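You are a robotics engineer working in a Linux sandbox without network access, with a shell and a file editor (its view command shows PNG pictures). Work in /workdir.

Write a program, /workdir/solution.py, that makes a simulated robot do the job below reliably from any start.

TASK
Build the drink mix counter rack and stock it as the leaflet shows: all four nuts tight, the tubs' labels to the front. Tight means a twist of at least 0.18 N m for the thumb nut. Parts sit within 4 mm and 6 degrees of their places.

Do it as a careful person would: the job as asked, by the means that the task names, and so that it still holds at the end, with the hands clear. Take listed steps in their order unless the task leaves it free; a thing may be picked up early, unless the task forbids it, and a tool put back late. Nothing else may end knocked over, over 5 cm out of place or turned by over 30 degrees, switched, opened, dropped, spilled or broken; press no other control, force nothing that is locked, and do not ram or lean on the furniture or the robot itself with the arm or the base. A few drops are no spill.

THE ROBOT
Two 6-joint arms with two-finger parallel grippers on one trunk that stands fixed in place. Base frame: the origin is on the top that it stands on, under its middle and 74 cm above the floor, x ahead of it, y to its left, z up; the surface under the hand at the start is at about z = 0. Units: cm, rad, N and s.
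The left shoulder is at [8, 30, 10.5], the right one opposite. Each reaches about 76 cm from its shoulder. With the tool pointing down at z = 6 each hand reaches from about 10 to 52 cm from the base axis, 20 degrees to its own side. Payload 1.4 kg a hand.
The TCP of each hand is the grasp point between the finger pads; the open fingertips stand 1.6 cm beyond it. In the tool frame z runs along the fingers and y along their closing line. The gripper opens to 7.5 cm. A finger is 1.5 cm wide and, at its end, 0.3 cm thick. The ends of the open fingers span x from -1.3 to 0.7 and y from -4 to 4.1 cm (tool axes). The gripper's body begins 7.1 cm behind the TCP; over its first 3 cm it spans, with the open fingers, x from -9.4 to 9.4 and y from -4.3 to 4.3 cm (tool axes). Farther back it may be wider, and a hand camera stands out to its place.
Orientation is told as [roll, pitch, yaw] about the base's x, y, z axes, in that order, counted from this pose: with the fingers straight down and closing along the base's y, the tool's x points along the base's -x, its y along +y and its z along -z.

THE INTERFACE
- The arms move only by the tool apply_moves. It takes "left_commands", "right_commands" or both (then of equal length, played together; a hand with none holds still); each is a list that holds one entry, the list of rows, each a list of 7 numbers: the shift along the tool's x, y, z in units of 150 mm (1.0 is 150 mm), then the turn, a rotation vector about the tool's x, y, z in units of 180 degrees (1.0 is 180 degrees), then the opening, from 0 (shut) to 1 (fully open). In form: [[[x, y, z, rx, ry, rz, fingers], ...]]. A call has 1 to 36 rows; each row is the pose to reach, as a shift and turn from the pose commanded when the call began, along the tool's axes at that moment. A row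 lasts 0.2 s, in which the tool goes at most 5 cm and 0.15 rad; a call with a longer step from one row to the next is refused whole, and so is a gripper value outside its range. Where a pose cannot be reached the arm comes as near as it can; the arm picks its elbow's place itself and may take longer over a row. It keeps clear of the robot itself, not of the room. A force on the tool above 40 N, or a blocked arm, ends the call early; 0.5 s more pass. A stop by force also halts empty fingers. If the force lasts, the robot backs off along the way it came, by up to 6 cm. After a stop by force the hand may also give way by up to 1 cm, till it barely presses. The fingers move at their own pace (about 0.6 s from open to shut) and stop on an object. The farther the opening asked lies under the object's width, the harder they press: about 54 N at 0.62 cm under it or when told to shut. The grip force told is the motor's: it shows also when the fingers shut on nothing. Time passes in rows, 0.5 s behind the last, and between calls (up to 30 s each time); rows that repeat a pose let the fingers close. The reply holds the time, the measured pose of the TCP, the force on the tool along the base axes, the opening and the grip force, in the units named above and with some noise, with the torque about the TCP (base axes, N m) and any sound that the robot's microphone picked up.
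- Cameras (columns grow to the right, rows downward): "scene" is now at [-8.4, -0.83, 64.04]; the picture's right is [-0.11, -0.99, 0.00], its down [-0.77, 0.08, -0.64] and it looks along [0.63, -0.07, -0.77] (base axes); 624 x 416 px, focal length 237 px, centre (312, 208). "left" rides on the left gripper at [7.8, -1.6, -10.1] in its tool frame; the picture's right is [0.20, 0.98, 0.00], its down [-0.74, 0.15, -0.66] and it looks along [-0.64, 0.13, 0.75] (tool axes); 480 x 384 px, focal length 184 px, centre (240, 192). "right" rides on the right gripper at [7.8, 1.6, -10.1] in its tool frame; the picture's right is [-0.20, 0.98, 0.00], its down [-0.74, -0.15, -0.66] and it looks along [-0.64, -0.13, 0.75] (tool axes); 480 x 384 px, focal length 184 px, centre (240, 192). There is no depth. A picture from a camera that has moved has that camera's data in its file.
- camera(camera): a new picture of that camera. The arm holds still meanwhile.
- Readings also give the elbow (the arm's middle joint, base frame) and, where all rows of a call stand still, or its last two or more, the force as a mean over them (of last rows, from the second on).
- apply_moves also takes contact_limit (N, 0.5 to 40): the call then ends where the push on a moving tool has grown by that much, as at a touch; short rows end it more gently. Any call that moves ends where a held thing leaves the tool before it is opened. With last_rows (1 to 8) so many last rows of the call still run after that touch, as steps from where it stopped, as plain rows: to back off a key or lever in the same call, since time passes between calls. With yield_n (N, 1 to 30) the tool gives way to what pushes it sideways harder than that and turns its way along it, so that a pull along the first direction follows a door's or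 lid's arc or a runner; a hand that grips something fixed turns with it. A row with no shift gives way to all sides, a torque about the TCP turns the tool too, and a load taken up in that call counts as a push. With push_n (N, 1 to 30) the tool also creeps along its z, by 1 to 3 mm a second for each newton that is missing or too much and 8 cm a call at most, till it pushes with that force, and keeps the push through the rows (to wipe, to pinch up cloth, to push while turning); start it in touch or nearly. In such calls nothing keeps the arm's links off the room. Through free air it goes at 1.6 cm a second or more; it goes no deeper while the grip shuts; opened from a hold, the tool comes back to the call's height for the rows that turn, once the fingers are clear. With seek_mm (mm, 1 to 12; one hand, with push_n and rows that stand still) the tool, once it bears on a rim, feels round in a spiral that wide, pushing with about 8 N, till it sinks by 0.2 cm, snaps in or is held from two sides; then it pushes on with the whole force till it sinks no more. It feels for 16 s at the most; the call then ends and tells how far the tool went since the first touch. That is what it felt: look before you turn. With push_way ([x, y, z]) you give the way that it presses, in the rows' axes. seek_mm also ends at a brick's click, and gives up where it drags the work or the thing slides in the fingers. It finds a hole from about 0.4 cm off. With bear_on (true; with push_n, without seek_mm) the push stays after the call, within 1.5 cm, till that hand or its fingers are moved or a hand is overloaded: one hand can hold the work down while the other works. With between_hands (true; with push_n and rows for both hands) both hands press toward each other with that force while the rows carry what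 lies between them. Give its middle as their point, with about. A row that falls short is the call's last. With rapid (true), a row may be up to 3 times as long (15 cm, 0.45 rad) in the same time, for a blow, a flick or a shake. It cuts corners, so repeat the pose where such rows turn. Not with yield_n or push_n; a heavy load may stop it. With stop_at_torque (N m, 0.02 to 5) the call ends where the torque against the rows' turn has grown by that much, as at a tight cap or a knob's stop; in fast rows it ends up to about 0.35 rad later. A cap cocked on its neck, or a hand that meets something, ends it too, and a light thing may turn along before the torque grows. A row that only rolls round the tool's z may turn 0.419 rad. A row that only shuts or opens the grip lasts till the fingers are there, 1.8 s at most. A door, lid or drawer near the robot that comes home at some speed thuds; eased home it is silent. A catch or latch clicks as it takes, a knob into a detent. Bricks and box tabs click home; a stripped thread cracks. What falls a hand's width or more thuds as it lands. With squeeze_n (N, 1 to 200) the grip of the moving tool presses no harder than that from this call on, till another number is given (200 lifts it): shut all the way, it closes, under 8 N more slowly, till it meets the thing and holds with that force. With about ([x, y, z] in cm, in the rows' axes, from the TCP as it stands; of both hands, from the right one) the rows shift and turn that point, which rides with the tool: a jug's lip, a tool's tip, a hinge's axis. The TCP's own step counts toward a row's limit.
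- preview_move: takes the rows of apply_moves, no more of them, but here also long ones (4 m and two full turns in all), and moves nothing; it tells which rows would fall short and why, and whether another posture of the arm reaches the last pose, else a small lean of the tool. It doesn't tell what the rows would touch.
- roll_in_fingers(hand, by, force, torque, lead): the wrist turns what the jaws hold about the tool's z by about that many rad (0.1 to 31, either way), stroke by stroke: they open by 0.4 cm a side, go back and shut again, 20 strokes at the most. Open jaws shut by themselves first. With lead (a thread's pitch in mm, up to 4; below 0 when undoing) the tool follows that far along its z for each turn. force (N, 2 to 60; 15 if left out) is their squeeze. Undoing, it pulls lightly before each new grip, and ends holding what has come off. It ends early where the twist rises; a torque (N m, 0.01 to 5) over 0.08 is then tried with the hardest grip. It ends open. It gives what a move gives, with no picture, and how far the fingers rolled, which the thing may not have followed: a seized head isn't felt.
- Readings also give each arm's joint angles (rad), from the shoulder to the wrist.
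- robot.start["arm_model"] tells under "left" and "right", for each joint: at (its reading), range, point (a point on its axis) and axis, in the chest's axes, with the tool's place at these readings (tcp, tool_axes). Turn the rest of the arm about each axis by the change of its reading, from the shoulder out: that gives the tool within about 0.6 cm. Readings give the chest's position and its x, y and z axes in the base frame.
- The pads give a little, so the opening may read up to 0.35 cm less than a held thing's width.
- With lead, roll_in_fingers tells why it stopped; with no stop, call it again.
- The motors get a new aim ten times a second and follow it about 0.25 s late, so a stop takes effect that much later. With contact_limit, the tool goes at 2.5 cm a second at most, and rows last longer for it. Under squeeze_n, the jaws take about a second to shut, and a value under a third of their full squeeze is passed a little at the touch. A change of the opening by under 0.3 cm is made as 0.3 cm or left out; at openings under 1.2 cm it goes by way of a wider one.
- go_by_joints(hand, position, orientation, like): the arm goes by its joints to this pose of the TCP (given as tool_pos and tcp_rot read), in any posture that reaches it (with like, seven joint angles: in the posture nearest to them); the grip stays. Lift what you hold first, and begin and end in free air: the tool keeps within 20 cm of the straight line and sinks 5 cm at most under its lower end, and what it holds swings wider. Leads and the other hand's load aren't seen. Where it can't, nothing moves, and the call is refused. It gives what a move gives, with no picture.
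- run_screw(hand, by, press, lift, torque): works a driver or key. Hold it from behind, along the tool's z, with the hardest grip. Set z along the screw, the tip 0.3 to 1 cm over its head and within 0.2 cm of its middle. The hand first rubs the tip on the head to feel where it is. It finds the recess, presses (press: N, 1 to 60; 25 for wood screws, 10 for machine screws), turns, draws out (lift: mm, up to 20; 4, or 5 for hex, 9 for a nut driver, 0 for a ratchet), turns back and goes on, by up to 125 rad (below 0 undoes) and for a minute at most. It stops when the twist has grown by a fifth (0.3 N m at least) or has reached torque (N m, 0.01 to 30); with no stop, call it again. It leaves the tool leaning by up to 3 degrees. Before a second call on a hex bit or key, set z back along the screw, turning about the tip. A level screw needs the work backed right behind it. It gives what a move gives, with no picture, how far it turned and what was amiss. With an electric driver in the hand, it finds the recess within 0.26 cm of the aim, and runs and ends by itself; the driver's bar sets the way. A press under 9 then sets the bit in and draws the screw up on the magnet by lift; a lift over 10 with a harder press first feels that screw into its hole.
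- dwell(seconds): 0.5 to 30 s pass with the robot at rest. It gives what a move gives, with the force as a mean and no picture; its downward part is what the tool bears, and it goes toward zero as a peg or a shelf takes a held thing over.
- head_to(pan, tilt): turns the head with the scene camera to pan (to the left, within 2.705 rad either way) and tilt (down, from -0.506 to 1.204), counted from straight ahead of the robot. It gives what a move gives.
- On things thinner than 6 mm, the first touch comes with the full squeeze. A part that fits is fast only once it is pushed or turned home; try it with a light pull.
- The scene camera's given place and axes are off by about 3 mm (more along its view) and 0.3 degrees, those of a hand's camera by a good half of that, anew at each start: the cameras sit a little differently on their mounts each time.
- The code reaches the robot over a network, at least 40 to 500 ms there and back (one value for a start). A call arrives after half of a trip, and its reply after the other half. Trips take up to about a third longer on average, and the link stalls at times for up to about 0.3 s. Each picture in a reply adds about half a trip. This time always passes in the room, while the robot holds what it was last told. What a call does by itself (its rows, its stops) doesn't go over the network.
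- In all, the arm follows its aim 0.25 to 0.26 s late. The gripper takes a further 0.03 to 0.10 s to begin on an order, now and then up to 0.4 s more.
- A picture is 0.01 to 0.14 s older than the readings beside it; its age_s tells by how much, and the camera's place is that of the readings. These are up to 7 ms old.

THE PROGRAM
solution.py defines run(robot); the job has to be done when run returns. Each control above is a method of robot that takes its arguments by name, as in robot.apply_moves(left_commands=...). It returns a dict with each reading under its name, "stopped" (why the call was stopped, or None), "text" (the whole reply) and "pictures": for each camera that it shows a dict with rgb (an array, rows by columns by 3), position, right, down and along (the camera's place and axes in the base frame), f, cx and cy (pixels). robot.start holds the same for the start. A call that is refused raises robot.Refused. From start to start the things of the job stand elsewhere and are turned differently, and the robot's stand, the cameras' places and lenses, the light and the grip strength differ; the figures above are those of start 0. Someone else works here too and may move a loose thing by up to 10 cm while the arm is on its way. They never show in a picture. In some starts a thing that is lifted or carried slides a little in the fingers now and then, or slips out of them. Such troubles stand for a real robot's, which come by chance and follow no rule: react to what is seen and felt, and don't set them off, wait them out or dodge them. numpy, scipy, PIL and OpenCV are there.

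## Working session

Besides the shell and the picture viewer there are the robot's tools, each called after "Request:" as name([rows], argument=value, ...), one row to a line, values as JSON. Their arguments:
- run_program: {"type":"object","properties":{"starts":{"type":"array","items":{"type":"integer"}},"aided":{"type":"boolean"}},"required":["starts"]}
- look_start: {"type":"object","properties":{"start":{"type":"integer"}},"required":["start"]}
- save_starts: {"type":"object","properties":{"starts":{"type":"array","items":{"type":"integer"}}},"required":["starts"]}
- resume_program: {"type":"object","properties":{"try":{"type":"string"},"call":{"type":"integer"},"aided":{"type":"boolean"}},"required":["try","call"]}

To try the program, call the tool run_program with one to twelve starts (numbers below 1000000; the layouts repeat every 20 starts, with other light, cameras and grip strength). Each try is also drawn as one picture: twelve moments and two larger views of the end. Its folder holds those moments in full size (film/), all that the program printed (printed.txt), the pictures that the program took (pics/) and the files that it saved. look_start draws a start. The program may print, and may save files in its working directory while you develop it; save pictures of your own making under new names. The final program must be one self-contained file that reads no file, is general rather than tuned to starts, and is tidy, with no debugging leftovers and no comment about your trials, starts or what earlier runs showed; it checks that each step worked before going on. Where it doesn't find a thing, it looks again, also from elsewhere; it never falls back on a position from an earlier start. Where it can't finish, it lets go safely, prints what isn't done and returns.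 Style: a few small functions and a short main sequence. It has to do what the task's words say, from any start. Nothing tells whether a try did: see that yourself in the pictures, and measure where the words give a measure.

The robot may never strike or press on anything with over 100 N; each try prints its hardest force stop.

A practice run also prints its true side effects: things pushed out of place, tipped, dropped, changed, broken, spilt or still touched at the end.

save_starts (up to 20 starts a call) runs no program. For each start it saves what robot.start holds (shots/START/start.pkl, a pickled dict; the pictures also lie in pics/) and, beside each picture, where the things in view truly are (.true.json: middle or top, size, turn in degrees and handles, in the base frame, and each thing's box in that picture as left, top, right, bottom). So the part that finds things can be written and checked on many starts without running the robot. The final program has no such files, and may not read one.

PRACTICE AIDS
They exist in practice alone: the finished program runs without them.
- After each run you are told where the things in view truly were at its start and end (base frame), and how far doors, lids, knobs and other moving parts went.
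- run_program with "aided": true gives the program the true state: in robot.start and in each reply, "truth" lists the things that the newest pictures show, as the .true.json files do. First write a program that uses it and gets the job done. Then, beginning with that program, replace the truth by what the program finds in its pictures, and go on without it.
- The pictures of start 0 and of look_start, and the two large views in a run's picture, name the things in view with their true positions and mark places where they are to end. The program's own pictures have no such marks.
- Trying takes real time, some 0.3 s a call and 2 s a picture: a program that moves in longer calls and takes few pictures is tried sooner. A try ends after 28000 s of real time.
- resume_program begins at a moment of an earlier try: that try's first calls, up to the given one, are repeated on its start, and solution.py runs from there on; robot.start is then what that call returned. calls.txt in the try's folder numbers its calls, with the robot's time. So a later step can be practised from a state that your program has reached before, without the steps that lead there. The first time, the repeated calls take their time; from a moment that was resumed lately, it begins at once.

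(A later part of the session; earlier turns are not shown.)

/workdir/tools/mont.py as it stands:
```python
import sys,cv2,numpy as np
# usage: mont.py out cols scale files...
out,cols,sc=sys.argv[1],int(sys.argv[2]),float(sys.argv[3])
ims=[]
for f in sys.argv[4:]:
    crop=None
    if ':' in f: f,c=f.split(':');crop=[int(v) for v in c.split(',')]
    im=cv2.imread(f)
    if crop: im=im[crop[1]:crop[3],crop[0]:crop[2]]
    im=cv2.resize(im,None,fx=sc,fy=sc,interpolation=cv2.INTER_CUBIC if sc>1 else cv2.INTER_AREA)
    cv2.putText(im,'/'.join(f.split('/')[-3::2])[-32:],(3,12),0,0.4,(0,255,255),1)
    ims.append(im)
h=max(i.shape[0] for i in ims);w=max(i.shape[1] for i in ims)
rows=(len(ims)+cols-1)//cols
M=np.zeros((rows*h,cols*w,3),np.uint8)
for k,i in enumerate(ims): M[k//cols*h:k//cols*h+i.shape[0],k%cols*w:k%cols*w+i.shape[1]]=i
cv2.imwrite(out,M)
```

```bash
cd /workdir; cat src/k_main.py src/i_nuts.py; sed -n 1,75p src/g_steps.py; cat tools/ld.py tools/tr.sh
```

```text
# ---------------------------------------------------------------- the job

POCKETS = list(itertools.product(STOCK, (0, 1, -1)))
SLACK = 1.15


def look_over(world, parts):
    """Measures these parts of the rack afresh, from both sides and from the head. Returns those that showed."""
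    def shown_to(eye):
        return [part for part, sighting in world.study(world.view(eye), parts).items() if sighting.fits]

    front, middles, shown = -world.the("base").pose()[:3, 1], np.array([top_of(part).mean(0) for part in parts]), []
    for part in parts:
        part.loosen(part.play)
        part.clues = 0.3 * part.clues
    for arm in world.arms:
        for ahead, up in ((2.5, 1), (1, 1.5)):
            go_and_see(world, world.work_with(arm), middles, 23, 4, ahead * front + [0, 0.8 * arm.sign, up])
            shown += shown_to(arm)
    world.park(arm)
    shown_to(world.head)
    return shown


def check_rack(world):
    """Looks over the rack, and sets the sign and the tubs right if they have shifted."""
    parts = world.all("sign") + world.all("tub")
    for _ in range(3):
        placed = [part for part in parts if part.placed]
        shown = look_over(world, placed)
        for part in placed:
            if part not in shown or not sits(world, part, SLACK):
                inspect(world, part)
            part.placed = sits(world, part, SLACK)
            log("   check", part, part.placed, offset(part, world.the("base").pose() @ part.seat) / spread(1, 1))
        if all(part.placed for part in parts):
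            return
        if world.loose("sign"):
            fit_sign(world)
        for level, place in POCKETS:
            stock(world, level, place)
    raise Trouble("the sign or a tub does not stay at its place")


def put_away(world, thing):
    """Sets a held part down on the table, or if it cannot stand there, in the holder."""
    def way(height):
        return holder.pose() @ local @ shift(z=CHANNEL_TOP - PLATE + height)

    arm = thing.parent
    if thing.kind in LOOSE:
        move_on_table(world, best_plan(world, thing, free_spots(world, thing, [arm])))
    else:
        holder, local = vacant_slots(world, thing)[0]
        carry_over(world, arm, thing, lambda: way(0), 0)
        enter(world, arm, thing, way, (0, 0, 0), 1.8, 1.2)
        let_go(world, arm, thing, holder, PLAY_IN_SLOT[thing.kind])


def free_hands(world, keep=()):
    """Draws the hands clear of what they touch, and puts away what they hold, except for these kinds."""
    for arm in world.arms:
        held = next(iter(world.load(arm)), None)
        if held and not holds_it(arm, held):
            held.attach(None)
            held.missing = True
        if arm.opening == 0 and not world.load(arm):
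            arm.grip(arm.gap + 1)
        if world.clearance(arm, arm.q)[0] < 1:
            with contextlib.suppress(Trouble):
                arm.slide(shift(z=3) @ arm.pose(), 0.6) if world.load(arm) else back_off(world, arm)
    for thing in world.things:
        if isinstance(thing.parent, Arm) and thing.kind not in keep:
            put_away(world, thing)


def recover(world):
    """Clears up after a trouble, and finds what has been lost. At first, a frame or the sign stays in the hand."""
    free_hands(world, keep=() if world.troubles == 4 else ("frame", "sign"))
    for thing in world.things:
        if thing.missing and world.surveyed:
            find_again(world, thing)


def attempt(world, step, *arguments):
    """Does the step, and tries anew after a trouble. Returns None, or the last trouble if it never worked."""
    for troubles in (*range(8), *range(1, 8)):
        world.troubles = troubles
        try:
            if troubles:
                recover(world)
            step(world, *arguments)
            return None
        except Exception as trouble:
            last = trouble
            print(f"A trouble in {step.__name__}: {trouble}.")
            log("TROUBLE", step.__name__, trouble, "" if isinstance(trouble, Trouble) else traceback.format_exc())
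    return last


def withdraw(world):
    free_hands(world)
    for arm in world.arms:
        world.park(arm)


SIDES = {1: "right", -1: "left"}
JOB = {"clearing the view": [swing_aside], "finding the parts": [look_around], "setting the base": [set_base],
       **{f"the {name} frame": [fit_frame, side] for side, name in SIDES.items()},
       **{f"the {level} shelf": [fit_shelf, level] for level in STEPS},
       **{f"the {level} {name} nut": [fit_nut, side, level] for level in STEPS for side, name in SIDES.items()},
       "the sign": [fit_sign],
       **{f"{STOCK[level]} tub {k % 3 + 1}": [stock, level, place] for k, (level, place) in enumerate(POCKETS)},
       "the last check": [check_rack]}


def run(robot):
    world, steps = World(robot), list(JOB)
    expect_parts(world)
    while steps and not (trouble := attempt(world, *JOB[steps[0]])):
        steps.pop(0)
    if steps:
        print(f"Stopped, as {trouble}. Not done: {', '.join(steps)}.")
    world.surveyed = False
    if trouble := attempt(world, withdraw):
        print(f"The hands are not clear, as {trouble}.")


# ---------------------------------------------------------------- the nuts

ON_STUD = spread((0.05, 0.05, 0.2), (1, 1, 0.1))
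LOOSE_GAP, THREAD, TWIST = GRIPS["nut"].most + 0.8, 0.1, 0.36


def set_nut(world, side, level):
    """Puts a nut over the stud, and returns it."""
    def way(height, yaw):
        return shift(*stud(world, side, level)[:3, 3]) @ planar(0, 0, yaw, STUD + height)

    _, nut, arm, _, goal = pick(world, world.loose("nut"), [(way(-0.8, yaw * DEG), 0) for yaw in ALL_ROUND])
    way = functools.partial(way, yaw=yaw_of(goal))
    carry_over(world, arm, nut, lambda: way(0), 0)
    enter(world, arm, nut, way, (0, 0, 0), 0.9, 0.55)
    leave(world, arm, nut, way(-0.75), ON_STUD)
    return nut


def nut_tool(foot, pitch, yaw, tips=0.65):
    """The tool round the stud with this foot, its tips that high above the shelf."""
    return touching(foot + [0, 0, SHELF_FLOOR + tips], 0, yaw / DEG, pitch / DEG)


def free_turn(world, arm, nut, foot, pitch):
    """The widest range of yaws in which the hand can work the nut on the stud with this foot. At the range's high end
    there is room to come and go."""
    def free(tips):
        Q, room = arm.solve([nut_tool(foot, pitch, yaw, tips) for yaw in yaws])
        all_but_frames = [t for t in world.things if t.kind != "frame"]
        return ((room > 0.02) & (world.clearance(arm, Q, LOOSE_GAP, [nut], bare=True) > 0.25 - daring)
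                & (world.gaps(arm.balls(Q, LOOSE_GAP)[:, 3:], all_but_frames) > 0.9 - daring))

    yaws, daring = arm.bearing(foot) + np.arange(-120, 121, 5) * DEG, min(0.5, 0.1 * world.troubles)
    down, up = free(0.65), free(2.2)
    runs = [(low, high) for high in np.flatnonzero(up) for low in range(high) if down[low:high + 1].all()]
    return yaws[list(max(runs, key=lambda run: run[1] - run[0], default=(0, 0)))]


PITCHES = np.array([0, -6, -12, 6]) * DEG


def plan_strokes(world, nut, foot):
    """The arm, the hand's pitch, and the low and high yaw for working the nut. The hand is upright if it can be."""
    plans = []
    for pitch in PITCHES:
        plans += [(arm, pitch, *free_turn(world, arm, nut, foot, pitch)) for arm in world.arms]
        arm, pitch, low, high = max(plans, key=lambda plan: plan[3] - plan[2])
        if high - low > 38 * DEG:
            break
    log("   plan turn", arm.side, round(pitch / DEG), round((high - low) / DEG))
    if high - low < (28 - 3 * world.troubles) * DEG:
        raise Trouble("neither hand can turn a nut")
    return arm, pitch, low, high


def stroke(arm, tool, high, low, pace):
    """Grips the nut and turns it from the high yaw to the low one, pressing lightly, then opens and goes back.
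    Returns how far it turned, and whether the twist ended it."""
    arm.opening = 0
    stopped = arm.follow([arm.q, *arm.line(tool(low, 0.45), 1, pace)], False, rapid=pace > 0.14, stop_at_torque=TWIST)
    gap, yaw = arm.gap, yaw_of(arm.pose() @ DOWN)
    miss = norm((arm.pose() - tool(yaw))[:2, 3])
    log("   stroke", round(wrap(high - yaw) / DEG), stopped and stopped[:60], gap, round(miss, 2), arm.reply[arm.side + "_torque"])
    if abs(gap - GRIPS["nut"].most) > 0.4 or miss > 0.9:
        raise Trouble("the fingers lost a nut while turning it")
    arm.opening = LOOSE_GAP
    arm.follow([arm.q, *arm.line(tool(high), 1, 0.27)], rapid=True)
    return wrap(high - yaw), "torque" in (stopped or "")


def fit_nut(world, side, level):
    """Runs a nut down its stud, till it sits on the shelf and twice withstands the twist."""
    def foot():
        return stud(world, side, level)[:3, 3]

    def tool(yaw, tips=0.65):
        return nut_tool(foot(), pitch, yaw, tips)

    def height():
        nut.loosen(spread((0.02, 0.02, 0.15), 0.1))
        if not shows(world, arm, nut):
            raise Trouble("a nut does not show on its stud")
        log("   height", round(nut.place()[2] - foot()[2] - SHELF_FLOOR, 2))
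        return nut.place()[2] - foot()[2] - SHELF_FLOOR

    nut = world.at("nut", stud(world, side, level))
    if not nut or not nut.placed:
        nut = set_nut(world, side, level)
    elif world.troubles:
        nut.loosen(ON_STUD)
        inspect(world, nut)
    arm, pitch, low, high = plan_strokes(world, nut, foot())
    world.work_with(arm).grip(LOOSE_GAP)
    reach(world, arm, *[tool(high, tips) for tips in (3, 2.3)])
    height()
    arm.settle(tool(high, 2.3), 0.2)
    arm.advance(tool(high))
    turns, firm = 0, 0
    while firm < 2:
        above, until = height(), turns + 1.4
        while turns < until and firm < 2:
            arm.settle(tool(high), 0.35)
            near = above - (turns + 1.4 - until) * THREAD < 0.12
            went, twisted = stroke(arm, tool, high, low, 0.1 if near or firm else 0.27)
            turns += max(went / (2 * np.pi), 0.05)
            firm = firm + 1 if twisted and went < 0.8 else int(twisted)
        if turns > 11:
            raise Trouble("a nut does not come tight")
    if height() > 0.15:
        raise Trouble("a nut jams above the shelf")
    back_off(world, arm)


# ---------------------------------------------------------------- the steps

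def swing_aside(world):
    """Takes the arms out of the head's view, high over whatever stands on the table."""
    for arm in world.arms:
        if not arm.is_parked():
            arm.slide(arm.ahead(arm.bearing(arm.pose()[:3, 3]), 24, 22, 32 * DEG), 3)
            arm.travel(arm.solve([arm.ahead(arm.sign * 80 * DEG, 24, 24, 36 * DEG), arm.parked()])[0], 3.8)


def look_around(world):
    """Finds the parts, and calibrates both arms by them."""
    for arm in world.arms:
        world.park(arm)
    missing, base = survey(world, [t for t in world.things if t.missing]), world.the("base")
    if base.lost or world.the("holder").lost:
        raise Trouble("the base or the frames are not to be found")
    colours = Colours(world, world.view(world.head))
    if colours.front_shows(base) < 0:
        base.put(None, base.pose() @ turn(z=np.pi), ON_TABLE)
    find_bounds(world, colours)
    for arm in world.arms:
        calibrate(world, arm)
    if missing and sweep(world, missing):
        raise Trouble("not all parts are to be found")
    for thing in sorted(world.things, key=lambda t: t.place()[1])[::-1]:
        if not thing.parent and not thing.confirmed:
            look_at(world, thing)
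    world.surveyed = True


def stud_top(side, level):
    """In the base's frame."""
    y, z = STEPS[level]
    return np.array([side * SPAN, CHANNEL_Y + y, PLATE + z + STUD])


BASE_LEVERS = np.array([1, 1, 14])


def base_gaps(world, ways, without):
    """How near the base comes to anything at these (x, y, yaw)."""
    points = SHAPES["base"].middles[SHAPES["base"].middles[:, 2] < 1.2][::2]
    balls = np.array([carry(planar(*way), points) for way in ways])
    return world.gaps(np.pad(balls, ((0, 0), (0, 0), (0, 1))), without)


def turning_room(world, sites, side, level):
    """For each site of the rack, through how many degrees a hand could turn the nut on that stud."""
    yaws = np.arange(-170, -5, 10) if level == "lower" else np.arange(-155, -20, 10)
    tools = np.array([touching(stud_top(side, level), 0, yaw, 0) for yaw in yaws])
    counts = []
    for arm in world.arms:
        Q, room = arm.solve(sites[:, None] @ tools)
        good = room > 0.04
        if good.any():
            good[good] = world.clearance(arm, Q[good], 3.4, world.things, bare=True, cap=1.0) > 0.35
        counts.append(good.reshape(len(sites), -1).sum(1))
    return 10 * np.max(counts, axis=0)


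RACK_FILLING = Shape([[(-12.5, 12.5), (y - 2.8, y + 2.8), (PLATE, PLATE + z + 2)] for y, z in STEPS.values()]
                     + [[(-12.5, 12.5), (SLOT_Y, SLOT_Y + 0.5), (SLOT_BOTTOM, SLOT_BOTTOM + SIGN_HEIGHT)]], spacing=20)


@contextlib.contextmanager
def as_if_built(world, site):
    """Lets the planning take it that the built rack has this pose."""
    parts = world.all("base") + world.all("frame")
    before = [(part.parent, part.mean) for part in parts]
    for part, local in zip(parts, [np.eye(4), *map(channel, (-1, 1))]):
        part.parent, part.mean = None, site @ local
    world.fixtures["rack"] = RACK_FILLING, site
import sys,pickle,time,glob
exec(open('/workdir/tools/sol.py').read())
World.__init__=globals().get('_World_init',World.__init__)
def load(path):
    Arm.is_let = lambda *a: True
    class R: start={};Refused=Exception
    return restore(R,path)
import json
from PIL import Image
def pic(path):
    j=json.load(open(path+'.json')); j['rgb']=np.array(Image.open(path+'.png').convert('RGB')); return j
def hand_view(w,path):
    p=pic(path); arm=w.left if 'left' in path else w.right
    arm.q=arm.solve_nominal((given_pose(p)@inv(arm.mount))[None])[0][0]; o=w.other(arm); o.q=o.solve(o.parked())[0][0]; arm.gap=1
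    return arm.view(p)
#!/bin/bash
# tr.sh RUN... : troubles, drops, finds
for r in "$@"; do echo "== $r"; grep -h "STEP\|TROUBLE\|\] find_again\|DROPPED\|make_room" /workdir/runs/$r/dev.txt | awk '/STEP/{s=$0; next} {if(s){print s; s=""} print}' | sed 's/stopped in row.*left the tool.*/SLIP/; s/the .* arm was stopped on its way: the held thing left the tool (on purpose)/(drop)/' | grep -v "(drop)" | cut -c1-${W:-120} | tr -s ' '; done
```

```bash
cd /workdir; sed -n 75,238p src/g_steps.py; tools/tr.sh 050_start2100 050_start2105 050_start2108 050_start2103| head -90
```

```text
    world.fixtures["rack"] = RACK_FILLING, site
    try:
        yield
    finally:
        del world.fixtures["rack"]
        for part, known in zip(parts, before):
            part.parent, part.mean = known


def choose_site(world):
    """Where the rack faces the robot, stands free, and has each stud, channel and slot within a hand's reach."""
    def leaves_sign_handy(k):
        with as_if_built(world, poses[k]):
            goals = [(poses[k] @ planar(0, SLOT_Y, angle, POST_TOP + 1.5), 0) for angle in (0, np.pi)]
            return best_plan(world, world.the("sign"), goals).cost < 3

    sites = grid(np.arange(15, 27, 1.0), np.arange(-9, 10, 1.5), np.array([-100, -90, -80]) * DEG)
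    fixed = base_gaps(world, sites, [t for t in world.things if t.kind in ("base", "nut", "shelf")])
    sites, fixed = sites[fixed > 1], fixed[fixed > 1]
    if not len(sites):
        raise Trouble("there is no room to build the rack")
    poses = planar_each(*sites.T)
    turning = np.min([turning_room(world, shift(x=worse) @ poses, side, level)
                      for side in (-1, 1) for level, worse in zip(STEPS, (-0.8, 0.3))], axis=0)
    holds = [touching((side * SPAN, 0, 13), 1.4, 90, pitch) for side in (-1, 1) for pitch in (30, 40)]
    reach = world.left.solve(poses[:, None] @ holds)[1].reshape(-1, 2, 2).max(2).min(1) / DEG
    spared = sum(base_gaps(world, sites, [t for t in world.things if t is not shelf]) > 3
                 for shelf in world.all("shelf"))
    merit = (np.minimum(turning / 8, 7.5) - 10 * (turning < 40) + np.minimum(reach, 6) - 10 * (reach < 1.5)
             + np.minimum(fixed, 3) + 2.5 * spared - 0.1 * abs(sites[:, 0] - 21) - 6 * abs(sites[:, 2] + np.pi / 2))
    best = np.argsort(-merit)[:(merit > merit.max() - 8).sum()]
    k = next(filter(leaves_sign_handy, best), best[0])
    log("   plan site", sites[k] / [1, 1, DEG], turning[k], reach[k].round(), fixed[k].round(1), list(best).index(k), leaves_sign_handy(k))
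    return sites[k]


def base_way(world, base, site, detour=False):
    """Poses along a free way for sliding the base, with a random detour if asked. Nuts, and if need be shelves and
    tubs, are to be cleared off it."""
    start = np.r_[base.place()[:2], site[2] + wrap(yaw_of(base.pose()) - site[2])]
    nodes = between_rows(start, site, RANDOM.random(1000)) + RANDOM.normal(size=(1000, 3)) * [4, 5, 0.25]
    for kinds in (["nut"], ["nut", "shelf"], ["nut", "shelf", "tub"]):
        gaps = functools.partial(base_gaps, world, without=[t for t in world.things if t.kind in kinds or t is base])
        if gaps([site])[0] > 0.8:
            stops = [start, *nodes[gaps(nodes) > 1.5][:int(detour)], site]
            legs = [WayFinder(a, b, BASE_LEVERS, gaps, 1.8).find(lambda: nodes) for a, b in itertools.pairwise(stops)]
            if all(leg is not None for leg in legs):
                return np.array([planar(*way) for leg in legs for a, b in itertools.pairwise(leg)
                                 for way in np.linspace(a, b, int(norm((b - a) * BASE_LEVERS)) + 2)[1:]])
    raise Trouble("there is no free way for the base")


def clear_way(world, base, way):
    """Sets aside what lies in the base's way, and what the rack would shut in. Nuts go to the arm that needs them."""
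    swept = np.concatenate([carry(T, base.shape.points) for T in [*way[::2], way[-1]]])
    around = carry(way[-1], grid(range(-15, 16), range(-30, 13), [0]))
    kept_free = {"shelf": swept, "tub": swept, "nut": np.r_[swept, around]}

    def in_way(thing):
        distances = KDTree(kept_free[thing.kind][:, :2]).query(carry(thing.pose(), thing.shape.points)[:, :2])[0]
        return distances.min() < (1.4 if thing.kind == "nut" else 0.8)

    def handy(thing, poses):
        with as_if_built(world, way[-1]):
            return taking_costs(world, thing, poses) < {"nut": 1.5, "shelf": 2.2, "tub": 9}[thing.kind]

    for thing in sorted((t for t in world.things if t.kind in kept_free), key=lambda t: t.place()[1]):
        if in_way(thing) or not handy(thing, [thing.pose()])[0]:
            ready = sum(nearer_arm(world, t.place()) is world.right and not in_way(t) for t in world.all("nut"))
            for user in world.arms[::-1] if thing.kind != "nut" or ready < 2 else world.arms:
                spots = free_spots(world, thing, [user], kept_free[thing.kind])
                good = list(itertools.compress(spots, handy(thing, [pose for pose, _ in spots]))) if spots else []
                plan = best_plan(world, thing, good or spots * int(in_way(thing)))
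                if plan.cost < np.inf:
                    break
            if plan.cost < np.inf or in_way(thing):
                move_on_table(world, plan)


def sliding_grasps(world, arm, base, way):
    """For each grasp of a channel: its merit, the grasp, which of the way's poses it reaches, and the arm's outlines,
    first over the base and then along the way. After troubles the merits vary."""
    gap, (holds, costs) = GRIPS["base"].most + RELEASE, unzip(grasps("base"))
    costs = costs + efforts(world, arm, base, [base.pose()], holds)[0] + RANDOM.exponential(world.troubles, len(costs))
    for grasp, cost in zip(holds, costs):
        if cost < np.inf:
            Q, room = arm.solve(np.r_[[base.pose()], way] @ grasp)
            good = (room[1:] > 0.12) & (abs(np.diff(Q, axis=0)).max(1) < 0.4)
            good &= world.clearance(arm, Q[1:], gap, [base], bare=True) > 0.8
            Q[0] = arm.solve(base.pose() @ grasp @ shift(z=-4 * (arm is world.right)))[0][0]
            yield -cost, grasp, good, arm.outlines(Q, arm.balls(Q, gap))


def plan_drag(world, base, way):
    """A grasp for each hand, one on either channel, and how many of the way's poses they reach together."""
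    best = (-np.inf, 0, None)
    for left, right in itertools.product(*[list(sliding_grasps(world, arm, base, way)) for arm in world.arms]):
        (x, y), good = left[1][:2, 3] + right[1][:2, 3], left[2] & right[2]
        merit = left[0] + right[0] - abs(y) / 6
        if abs(x) < 1 and merit + np.argmin(np.r_[good, False]) > best[0]:
            apart = arm_gaps(left[3], right[3]) > 1.6
            count = np.argmin(np.r_[good & apart[1:] & apart[0], False])
            best = max(best, (merit + count, count, (left[1], right[1])), key=lambda option: option[0])
    return best[1:]


def pulling(tool, lag):
    """The command under which the soft arm keeps this tool pose while its tip is held back by that much."""
    at = shift(*tool[:3, 3])
    return shift(*lag) @ shift(z=0.2 * norm(lag)) @ at @ turn(*np.cross(lag, [0, 0, 1]) / 26) @ inv(at) @ tool


def drag(world, base, way):
    """Slides the heavy base with both hands, as far along the way as one grip allows."""
    count, holds = plan_drag(world, base, way)
    if count < min(3, len(way)):
        raise Trouble("the hands cannot slide the base on")
    world.park(world.right)
    for arm, grasp in zip(world.arms, holds):
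        close_in(world, arm, base, grasp)
    holds, lags = inv(base.pose()) @ [arm.pose() for arm in world.arms], np.zeros((2, 3))
    for k, goal in enumerate([*way[1:count:2], *[way[count - 1]] * 8]):
        aims = {arm: arm.solve(pulling(goal @ hold, lag), arm.q)[0] for arm, hold, lag in zip(world.arms, holds, lags)}
        stopped = move(aims)
        places = np.array([arm.pose()[:3, 3] for arm in world.arms])
        misses = ((goal @ holds)[:, :3, 3] - places) * [1, 1, 0]
        held = all(holds_it(arm, base) for arm in world.arms)
        if stopped or not held or abs(misses).max() > 6 or 2 * k >= count and abs(misses).max() < 0.3:
            break
        across = (places[0] - places[1]) / norm(places[0] - places[1])
        lags += misses
        lags -= np.outer([0.5, -0.5], across) * ((lags[0] - lags[1]) @ across)
        lags /= max(1, norm(lags, axis=1).max() / 7)
    now, then = places[0] - places[1], holds[0, :3, 3] - holds[1, :3, 3]
    reached = planar(*places.mean(0)[:2], np.arctan2(now[1], now[0]) - np.arctan2(then[1], then[0]))
    move({arm: [arm.q] for arm in world.arms})
    base.put(None, reached @ shift(*-holds[:, :2, 3].mean(0)), ON_TABLE * 1.5)
    for arm in world.arms:
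        arm.grip(GRIPS["base"].most + RELEASE)
    for arm in world.arms:
        back_off(world, arm)
    if not shows(world, world.right, base):
        find_again(world, base)


def set_base(world):
    """Slides the base to where the rack can be built."""
    def rest_of(way):
        count = plan_drag(world, base, way)[0]
        return norm(to_twist(inv(way[-1]) @ way[count - 1])[[0, 1, 5]] * BASE_LEVERS) if count > 2 else np.inf

    base = world.the("base")
    site = choose_site(world)
    for drags in range(10):
        if norm(base.place()[:2] - site[:2]) < 0.7 + 0.1 * drags and abs(wrap(yaw_of(base.pose()) - site[2])) < 4 * DEG:
            base.placed = True
            return
        way = base_way(world, base, site)
        clear_way(world, base, way)
        if plan_drag(world, base, way)[0] < min(10, len(way)):
            way = min([way, *[base_way(world, base, site, True) for _ in range(12)]], key=rest_of)
            clear_way(world, base, way)
        drag(world, base, way)
    raise Trouble("the base does not get to its place")
== 050_start2100
[38 118s] STEP set_base
[50 146s] DROPPED nut 37/48 [ 11.66 -47.91 7.19] 0.0
[51 148s] find_again nut@[ 11.69 -47.8 5.22]
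[61 169s] TROUBLE set_base neither hand can take the nut to its place 
[61 169s] TROUBLE set_base neither hand can take the nut to its place 
[61 169s] TROUBLE set_base neither hand can take the nut to its place 
[61 169s] TROUBLE set_base neither hand can take the nut to its place 
[61 169s] TROUBLE set_base neither hand can take the nut to its place 
[61 169s] TROUBLE set_base neither hand can take the nut to its place 
[61 169s] TROUBLE set_base neither hand can take the nut to its place 
[61 169s] TROUBLE set_base neither hand can take the nut to its place 
[61 169s] TROUBLE set_base neither hand can take the nut to its place 
[61 169s] TROUBLE set_base neither hand can take the nut to its place 
[61 169s] TROUBLE set_base neither hand can take the nut to its place 
[61 169s] TROUBLE set_base neither hand can take the nut to its place 
[61 169s] TROUBLE set_base neither hand can take the nut to its place 
[61 169s] TROUBLE set_base neither hand can take the nut to its place 
== 050_start2105
[42 121s] STEP set_base
[92 204s] DROPPED nut 26/40 [ 33.79 -38.27 7.02] 0.0
[93 205s] find_again nut@[ 33.81 -38.55 5.18]
[132 298s] DROPPED nut 4/27 [15.46 14.1 8.67] 0.0
[133 299s] find_again nut@[15.6 13.91 6.7 ]
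[151 359s] DROPPED nut 19/28 [23.51 25.13 7.06] 0.0
[152 360s] find_again nut@[23.06 24.98 5.6 ]
[527 1070s] STEP set_nut -1 upper
[530 1090s] find_again nut@[ 31.49 -34.02 1.61]
[543 1125s] TROUBLE set_nut the nut was not at its place 
[549 1148s] TROUBLE set_nut the nut has been moved 
[618 1245s] TROUBLE set_nut the nut is not at its place 
[618 1245s] find_again nut@[25.24 3.62 12.14]
[652 1358s] make_room nut@[ 8.09 -15.11 1.28]
[654 1367s] find_again nut@[ 8.09 -15.11 1.28]
[660 1381s] TROUBLE set_nut neither hand can take the nut to its place 
[660 1381s] make_room nut@[13.99 -8.85 2.42]
[662 1396s] find_again nut@[13.99 -8.85 2.42]
[673 1423s] find_again nut@[ 9.44 -14.27 2.66]
[723 1578s] TROUBLE set_nut the nut was not at its place 
[727 1589s] find_again nut@[43.49 13.9 3.84]
[740 1630s] TROUBLE set_nut the nut was not at its place 
== 050_start2108
[4 17s] STEP look_around
[73 236s] TROUBLE look_around not all parts are to be found 
[121 387s] STEP set_base
[152 436s] DROPPED nut 5/24 [ 21.01 -13.85 6.32] 0.0
[153 438s] find_again nut@[ 21.02 -13.83 4.24]
[217 586s] DROPPED nut 27/37 [20.72 25.83 7.48] 0.0
[218 587s] find_again nut@[21.07 26.2 5.66]
[416 950s] STEP set_nut 1 lower
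[436 1007s] DROPPED nut 64/82 [ 16.92 -12.78 14.75] 0.0
[437 1008s] find_again nut@[ 16.56 -12.39 12.91]
[529 1178s] STEP set_nut -1 upper
[529 1178s] make_room nut@[ 14.62 -14.3 2.32]
[531 1190s] find_again nut@[ 14.62 -14.3 2.32]
[548 1242s] TROUBLE set_nut the nut has been moved 
[558 1257s] TROUBLE set_nut the fingers do not get round the nut 
[568 1281s] TROUBLE set_nut the fingers do not get round the nut 
[569 1283s] make_room nut@[ 17.83 -10.25 5.31]
[593 1345s] TROUBLE set_nut neither hand can take the nut to its place 
== 050_start2103
[38 126s] STEP set_base
[86 240s] DROPPED nut 1/25 [20.38 7.91 5.46] 0.0
[87 242s] find_again nut@[20.53 7.81 3.56]
[104 286s] DROPPED nut 9/19 [25.79 19.55 8.2 ] 0.0
[105 287s] find_again nut@[25.76 19.48 6.31]
[362 775s] STEP set_nut -1 lower
[378 820s] DROPPED nut 34/42 [14.79 8.69 10.77] 0.0
[379 822s] find_again nut@[14.74 8.53 8.88]
[462 1063s] STEP set_nut -1 upper
[462 1063s] make_room nut@[ 11.51 -14.01 1.21]
[464 1083s] TROUBLE set_nut neither hand can take the nut to its place 
[464 1083s] make_room nut@[10.53 -6.73 0.41]
[473 1125s] TROUBLE set_nut the nut has been moved 
```

```bash
cd /workdir; cat dev/x11.py; cat dev/x10.py; ls runs/050_start2100 | head -60
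```

```text
# no nuts, tubs recorded; starts of 1000 and more have parts dropped on purpose
START = int(os.path.basename(os.getcwd()).split("start")[1]) if "start" in os.path.basename(os.getcwd()) else 0
DROPS = {1: dict(tub=3), 2: dict(nut=3), 3: dict(shelf=2, frame=1)}.get(START // 1000, {})
RIG = np.random.default_rng(START)
for _k in list(JOB):
    if JOB[_k][0].__name__ == "fit_nut":
        if "nut" in DROPS: JOB[_k] = [set_nut, *JOB[_k][1:]]
        else: del JOB[_k]
    elif START // 1000 in (2, 3) and JOB[_k][0].__name__ in ("stock", "check_rack", "fit_sign"): del JOB[_k]
_attempt2 = attempt
def attempt(world, step, *a):
    STATE["t0"] = STATE["t"]
    return _attempt2(world, step, *a)
_find_again = find_again
def find_again(world, thing):
    if STATE["t"] - STATE["t0"] > 700: raise Trouble("too long")
    _find_again(world, thing)
_stock = stock
def stock(world, *a):
    pass
    return _stock(world, *a)
for _v in JOB.values():
    if _v[0].__name__ == "stock": _v[0] = stock

def true_tub(arm):
    """The tub next to the hand against the nearest pocket, truly."""
    TL = truth_list(STATE["truth"] or [])
    tubs = [x for x in TL if x[0] == "tub" and norm(carry(x[2], (0, 0, 5)) - arm.pose()[:3, 3]) < 8]
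    shelves = [x[2] for x in TL if x[0] == "shelf"]
    if not tubs or not shelves: return ""
    t = min(tubs, key=lambda x: norm(carry(x[2], (0, 0, 5)) - arm.pose()[:3, 3]))
    d = min((t[2][:3, 3] - carry(S, (k * POCKET, 0, SHELF_FLOOR)) for S in shelves for k in (-1, 0, 1)), key=norm)
    return f"TRUE {d} yaw {t[3]['yaw']} tilt {t[3].get('tilt')}"

_back_off = back_off
def back_off(world, arm):
    log("   opened", true_tub(arm), arm.gap)
    _back_off(world, arm)
    log("   backed", true_tub(arm))
_let_go = let_go
def let_go(world, arm, thing, *a):
    log("   holding", true_tub(arm), "hand yaw", round(yaw_of(arm.pose() @ DOWN) / DEG), "pitch", round(lean_of(arm.pose() @ DOWN) / DEG))
    _let_go(world, arm, thing, *a)

_carry = carry_over
def carry_over(world, arm, thing, *a):
    if DROPS.get(thing.kind, 0) > 0 and RIG.random() < 0.5:
        STATE["drop"] = thing.kind
    try: _carry(world, arm, thing, *a)
    finally: STATE["drop"] = None
_travel = Arm.travel
def travel(self, corners, speed):
    if not STATE.get("drop"): return _travel(self, corners, speed)
    follow, paths = Arm.follow, []
    Arm.follow = lambda s, path, *a, **k: paths.append(path)
    _travel(self, corners, speed); Arm.follow = follow
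    path = paths[0]; k = int(RIG.integers(1, max(2, len(path) - 2))); DROPS[STATE["drop"]] -= 1
    first = max(0, k - 12)
    if first and (r := self.follow(path[:first])): return r
    rows = self.rows(np.array([self.q + self.lead, *path[first:k + 3]]))
    for row in rows[k - first + 1:]: row[6] = min(1, (self.gap + 1) / FULL_GAP)
    rows += [rows[-1]] * 2 + [[*rows[-1][:6], 0]] * 5
    self.read(self.robot.apply_moves(**{self.side + "_commands": [rows]}, rapid=True)); self.lead = np.zeros(6)
    self.send([self.q] * 2)
    log("DROPPED", STATE["drop"], f"{k}/{len(path)}", self.pose()[:3, 3], self.gap)
    return "the held thing left the tool (on purpose)"
Arm.travel = travel


_World_init = World.__init__
def _init(self, robot):
    _World_init(self, Spy(robot))
World.__init__ = _init
_attempt = attempt
def attempt(world, step, *a):
    log("STEP", step.__name__, *a)
    r = _attempt(world, step, *a)
    name = step.__name__ + "".join(map(str, a))
    if r: checkpoint(world, "fail")
    elif name in ("look_around", "set_base", "fit_shelfupper", "fit_nut-1upper", "fit_sign", "check_rack"): checkpoint(world, step.__name__)
    return r
calls.txt
dev.txt
film
film.png
moves.txt
o001.jpg
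o002.jpg
o003.jpg
o004.jpg
o005.jpg
o006.jpg
o007.jpg
o008.jpg
o009.jpg
o010.jpg
o011.jpg
o012.jpg
o013.jpg
o014.jpg
o015.jpg
o016.jpg
o017.jpg
o018.jpg
o019.jpg
o020.jpg
o021.jpg
o022.jpg
o023.jpg
pics
printed.txt
solution.py
state_fail.pkl
state_look_around.pkl
```

```bash
cd /workdir; ls runs/050_start2100/pics | grep png | tail -8; sed -n '/DROPPED/,/TROUBLE/p' runs/050_start2100/dev.txt | cut -c1-220 | head -40; python3 tools/mont.py /tmp/m.png 3 1 runs/050_start2100/o018.jpg runs/050_start2100/o019.jpg runs/050_start2100/o020.jpg runs/050_start2100/o021.jpg runs/050_start2100/o022.jpg runs/050_start2100/o023.jpg
```

```text
060_right.png
062_right.png
067_right.png
074_right.png
077_right.png
079_right.png
081_right.png
084_right.png
[50 146s] DROPPED nut 37/48 [ 11.66 -47.91   7.19] 0.0
[50 146s] TROUBLE set_base the right arm was stopped on its way: the held thing left the tool (on purpose) 
```

View /tmp/m.png

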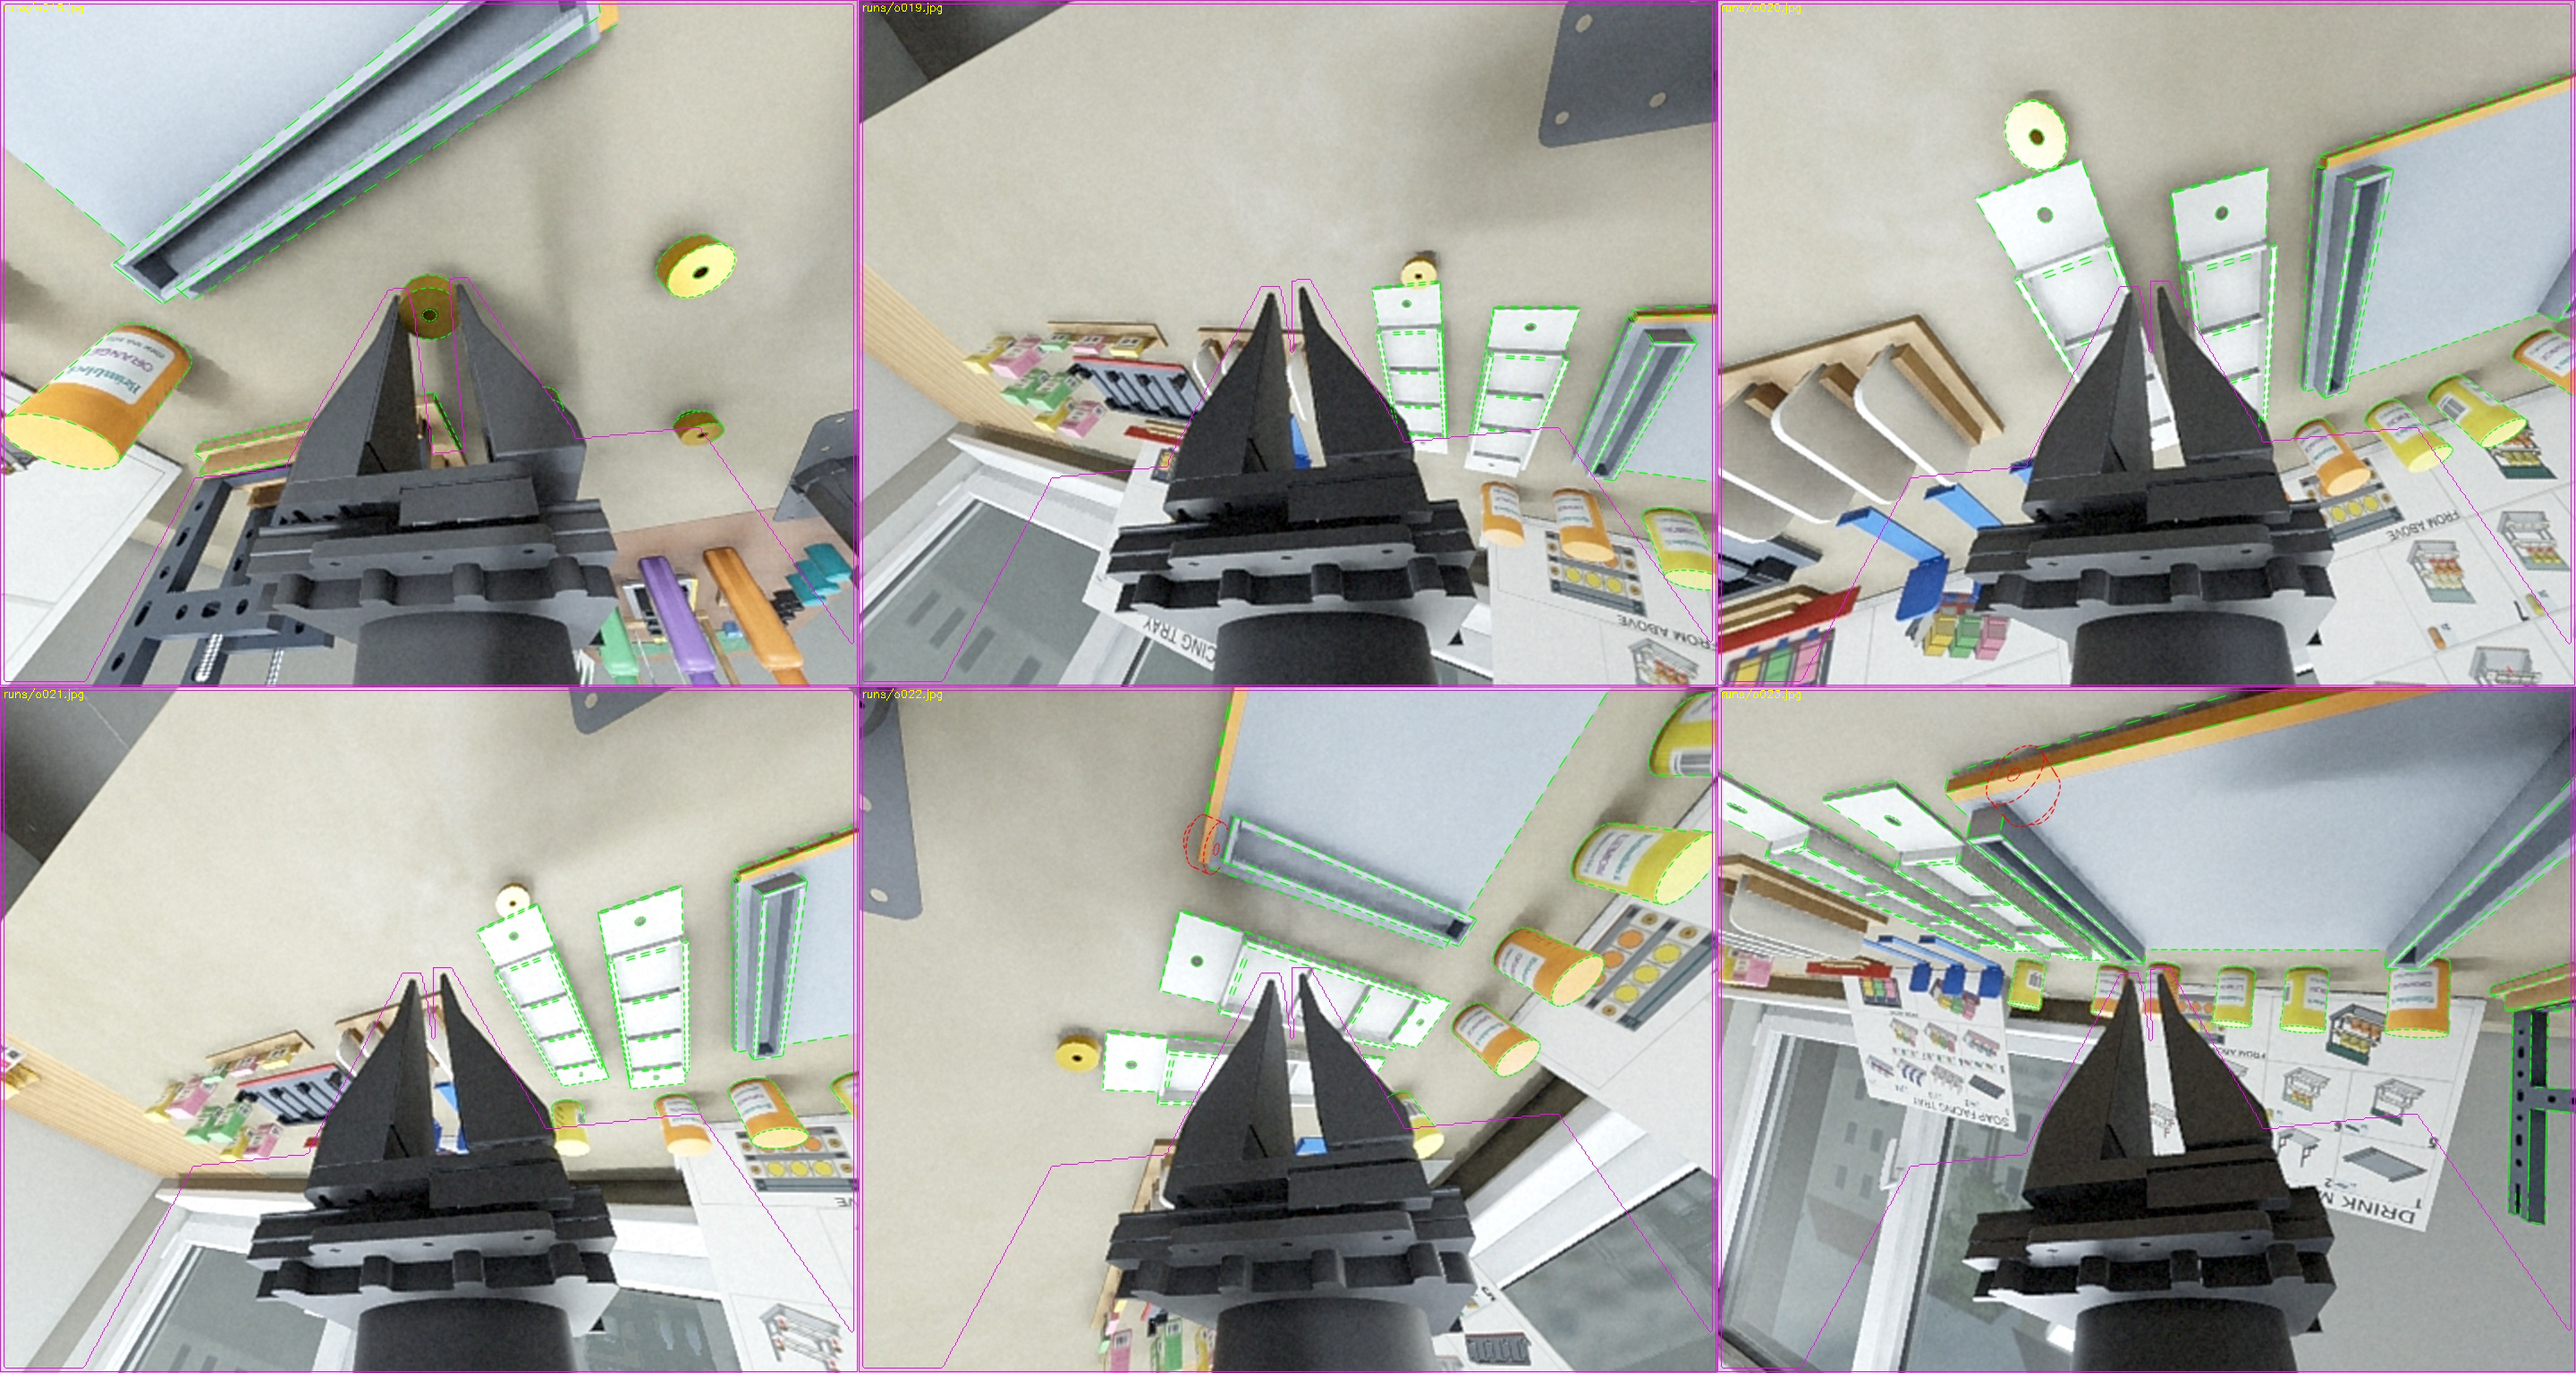

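```bash
cd /workdir; sed -n '/^class View/,$p' src/b_belief.py
```

```text
class View(Lens):
    """A picture, ready for looking up edges."""
    BINS = 12

    def __init__(self, picture, owner, hulls=()):
        super().__init__(picture)
        self.owner, self.free, self.rgb = owner, self.open_part(hulls), picture["rgb"]
        self.smooth = cv2.GaussianBlur(self.rgb.astype(np.float32), (0, 0), 0.6)
        gain = 19 / (cv2.GaussianBlur(self.smooth.mean(2), (0, 0), 4)[..., None] + 50)
        self.slope_x, self.slope_y = cv2.Sobel(self.smooth, -1, 1, 0) * gain, cv2.Sobel(self.smooth, -1, 0, 1) * gain
        self.washed_out = cv2.erode(self.smooth.mean(2), np.ones((3, 3))) > 238
        self.edge_maps = None

    def edge_distance(self, pixels, tangents):
        """How far each pixel lies from an edge that runs along its tangent."""
        if self.edge_maps is None:
            x, y = self.slope_x, self.slope_y
            xx, xy, yy = (cv2.GaussianBlur((a * b).mean(2), (0, 0), 0.7) for a, b in ((x, x), (x, y), (y, y)))
            angle, size = np.arctan2(2 * xy, xx - yy) / 2, 10 * np.sqrt(np.hypot(xx - yy, 2 * xy))
            edges = cv2.Canny((size * np.cos(angle)).astype(np.int16), (size * np.sin(angle)).astype(np.int16),
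                              30, 60, L2gradient=True) > 0
            alike = [edges & self.free & (abs(np.sin(angle - k * np.pi / self.BINS)) < 0.25) for k in range(self.BINS)]
            self.edge_maps = np.array([cv2.distanceTransform(np.uint8(~e), cv2.DIST_L2, 3) for e in alike])
        bins = np.rint(np.arctan2(tangents[..., 0], -tangents[..., 1]) * self.BINS / np.pi).astype(int) % self.BINS
        return self.edge_maps[(bins, *self.index(pixels))]

    def mismatch(self, pixels, tangents, cap):
        """From 0 to 1: how badly each set of edge pieces (the last axis) fits the picture."""
        cost = np.minimum(self.edge_distance(pixels, tangents) / cap, 1)
        return np.where(self.free[self.index(pixels)], cost, 0.65).mean(-1)

    def nearest_edges(self, pixels, tangents, reach):
        """For each edge piece: its normal, the way along that to an edge of the picture, and a weight."""
        normals = np.c_[-tangents[:, 1], tangents[:, 0]] / norm(tangents, axis=1)[:, None]
        steps = np.arange(-reach - 0.5, reach + 0.6, 0.5)
        probes = (pixels[:, None, None] + steps[:, None, None] * normals[:, None, None]
                  + np.array([[-0.75], [-0.25], [0.25], [0.75]]) * tangents[:, None, None])
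        probes = probes.astype(np.float32).reshape(len(pixels), -1, 2)
        slope = sum(cv2.remap(part, probes, None, cv2.INTER_CUBIC) * normals[:, k, None, None]
                    for k, part in enumerate((self.slope_x, self.slope_y)))
        size = np.sqrt((slope.reshape(len(pixels), -1, 4, 3).mean(2) ** 2).mean(2))
        before, at, after = size[:, :-2], size[:, 1:-1], size[:, 2:]
        merit = (at > before) * (at >= after) * (at > 2.5) * at / (at + 12) * np.exp(-1.5 * (steps[1:-1] / reach) ** 2)
        best = np.arange(len(pixels)), merit.argmax(1)
        found = merit[best] > 0
        bend = np.minimum(before[best] - 2 * at[best] + after[best], -1e-6)
        way = steps[best[1] + 1] + 0.25 * (before[best] - after[best]) / bend
        return normals, way * found, found * at[best] / (at[best] + 8)


def hidden(eye, points, solids, balls):
    """Which points lie behind one of the solids (shape, pose) or balls (x, y, z, radius)."""
    rays = points - eye
    length = norm(rays, axis=1)
    centres = np.r_[balls[:, :3], np.reshape([carry(T, shape.centre) for shape, T in solids], (-1, 3))] - eye
    radii = np.r_[balls[:, 3], [shape.radius for shape, _ in solids]]
    along = np.clip(rays @ centres.T / length[:, None], 0, length[:, None])
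    pierced = (centres ** 2).sum(1) - 2 * along * (rays @ centres.T) / length[:, None] + along ** 2 < radii ** 2
    result = pierced[:, :len(balls)].any(1)
    for (shape, T), near in zip(solids, pierced[:, len(balls):].T):
        near = near & ~result
        if near.any():
            result[near] = shape.hides(carry(inv(T), eye), carry(inv(T), points[near]))
    return result


class Sighting:
    """The edge pieces of one part that a view should show."""

    def __init__(self, view, thing, solids, balls):
        self.view, self.thing = view, thing
        T, eye = thing.pose(), view.owner.camera_pose()[:3, 3]
        self.middles, self.halves = thing.shape.edges(carry(inv(T), eye))
        self.update()
        shown = view.free[view.index(self.pixels)] & (self.points[:, 2] > 3) & (norm(self.tangents, axis=1) > 0.4)
        if shown.any():
            shown[shown] = ~hidden(eye, carry(T, self.middles[shown]), solids, balls)
        self.middles, self.halves, self.count = self.middles[shown], self.halves[shown], shown.sum()
        self.update()
        self.quality, self.fits = 0.0, False

    def update(self):
        """Projects the pieces, and finds how their pixels go with a twist of the part."""
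        M = inv(self.view.owner.camera_pose()) @ self.thing.pose()
        self.points = carry(M, self.middles)
        self.pixels = self.view.project(self.points)
        self.tangents = self.view.project(carry(M, self.middles + self.halves)) - self.pixels
        depth = np.maximum(self.points[:, 2], 0.5)[:, None, None]
        by_shift = (M[:2, :3] - self.points[:, :2, None] / depth * M[2, :3]) * self.view.focal / depth
        self.flow = np.concatenate([by_shift, np.cross(self.middles[:, None], by_shift)], axis=2)

    def by_state(self):
        return adjoint(inv(self.thing.pose())) @ (self.thing.jacobian() - self.view.owner.camera_jacobian())

    def rate(self, hits):
        """The quality is the share of the pieces that lie on an edge. Where the picture is washed out, none can."""
        telling = hits | ~self.view.washed_out[self.view.index(self.pixels)]
        self.quality = hits.sum() / max(telling.sum(), 0.55 * self.count)

    def plain(self):
        """Whether enough of the part shows, and near enough, to tell where it has gone."""
        return self.count > 0.3 * len(self.thing.shape.middles) and norm(self.points, axis=1).mean() < 45

    def evidence(self):
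        """How much strong edge of the picture the part explains, for its size: about 1 if it is right."""
        self.update()
        _, way, weight = self.view.nearest_edges(self.pixels, self.tangents, 1.5)
        lengths = norm(self.tangents, axis=1) * norm(self.points, axis=1) / self.view.focal
        expected = 0.25 * ~self.view.washed_out[self.view.index(self.pixels)]
        return (weight * np.exp(-4 * way ** 2) - expected) @ lengths / self.thing.shape.radius

    def slop(self):
        """The error that all pieces share, however many there are."""
        cm = 0.005 + 0.25 * norm(self.points, axis=1).mean() / self.view.focal
        return spread(cm, cm / self.thing.shape.radius / DEG)

    def doubt(self):
        """The expected error of the projection, in pixels."""
        H = self.by_state()
        return np.sqrt(np.einsum("nij,jk,nik->n", self.flow, H @ self.thing.belief.cov @ H.T, self.flow).mean())


def anneal(cost, samples, sigma, cap, rounds=7, crowd=1500):
    """Narrows the samples down to the one of least cost(samples, cap); cap is in pixels and shrinks."""
    for k in range(rounds):
        best = samples[np.argsort(cost(samples, max(2.5, cap * 0.72 ** k)))[:crowd // 40]]
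        noise = RANDOM.normal(size=(crowd, len(sigma))) * sigma * 0.35 * 0.66 ** k
        samples = np.r_[best, best[RANDOM.integers(len(best), size=crowd)] + noise]
    return best[0]


def coarse_fit(belief, sightings):
    """The likely change of state that lays the sightings best on the picture's edges."""
    view, H = sightings[0].view, np.vstack([s.by_state() for s in sightings])
    values, vectors = np.linalg.eigh(H @ belief.cov @ H.T)
    useful = values > 1e-10
    root = vectors[:, useful] * np.sqrt(values[useful])
    flow = np.concatenate([s.flow @ root[6 * k:6 * k + 6] for k, s in enumerate(sightings)])
    some = RANDOM.permutation(len(flow))[:160]
    pixels, tangents = (np.concatenate([getattr(s, name) for s in sightings])[some] for name in ("pixels", "tangents"))
    left, sizes, right = np.linalg.svd(flow[some].reshape(-1, root.shape[1]), full_matrices=False)
    modes = (left * sizes)[:, :7].T

    def cost(z, cap):
        return view.mismatch(pixels + (z @ modes).reshape(len(z), -1, 2), tangents, cap) + 0.003 * (z ** 2).sum(1)

    sigma = np.ones(len(modes))
    z = anneal(cost, RANDOM.normal(size=(5000, len(modes))) * 1.3, sigma, min(14, 2 + sizes[0] / np.sqrt(len(some))))
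    return belief.cov @ H.T @ (vectors[:, useful] / np.sqrt(values[useful])) @ right[:7].T @ z


def fit(belief, sight, things, needed=FITS):
    """Updates the filter by the edges of these things, if they show where they may be. `sight` makes a Sighting."""
    before, change = belief.means(), np.zeros(len(belief.cov))
    sightings = [s for s in map(sight, things) if s.count >= 10]
    if sightings and np.mean([s.doubt() for s in sightings]) > 1.3:
        change = coarse_fit(belief, sightings)
    for stage, reach in enumerate((3, 3, 2, 2, 1.5, 1.5)):
        belief.set_means(before, change)
        if stage in (0, 3):
            sightings = [s for s in map(sight, things) if s.count >= 10]
        if not sightings:
            break
        for s in sightings:
            s.update()
        H = np.vstack([s.by_state() for s in sightings])
        slop = np.diag(np.concatenate([s.slop() for s in sightings]) ** 2)
        prior, so_far = H @ belief.cov @ H.T + slop, H @ change
        edges = [s.view.nearest_edges(s.pixels, s.tangents, reach) for s in sightings]
        step = np.zeros(len(H))
        for _ in range(4):
            information, pull = np.zeros_like(prior), np.zeros(len(H))
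            for k, (s, (normals, way, weight)) in enumerate(zip(sightings, edges)):
                own, J = slice(6 * k, 6 * k + 6), np.einsum("ni,nij->nj", normals, s.flow)
                miss = way - J @ step[own]
                s.rate((weight > 0) & (abs(miss) < 0.8))
                weight = 1.5 * weight / (1 + (miss / (0.3 * reach)) ** 2) * (stage < 3 or s.quality > 0.9 * needed)
                information[own, own], pull[own] = J.T * weight @ J, J.T * weight @ way
            blend = np.linalg.inv(np.eye(len(H)) + information @ prior)
            force = blend @ (pull + information @ so_far)
            step = prior @ force - so_far
        change = belief.cov @ H.T @ force
    if sum(s.count for s in sightings if s.quality >= needed) > 0.4 * sum(s.count for s in sightings):
        belief.set_means(before, change)
        belief.shrink(belief.cov @ H.T @ blend @ information @ H @ belief.cov)
        for s in sightings:
            s.fits = s.quality >= needed
    else:
        belief.set_means(before)
    return {s.thing: s for s in sightings}
```

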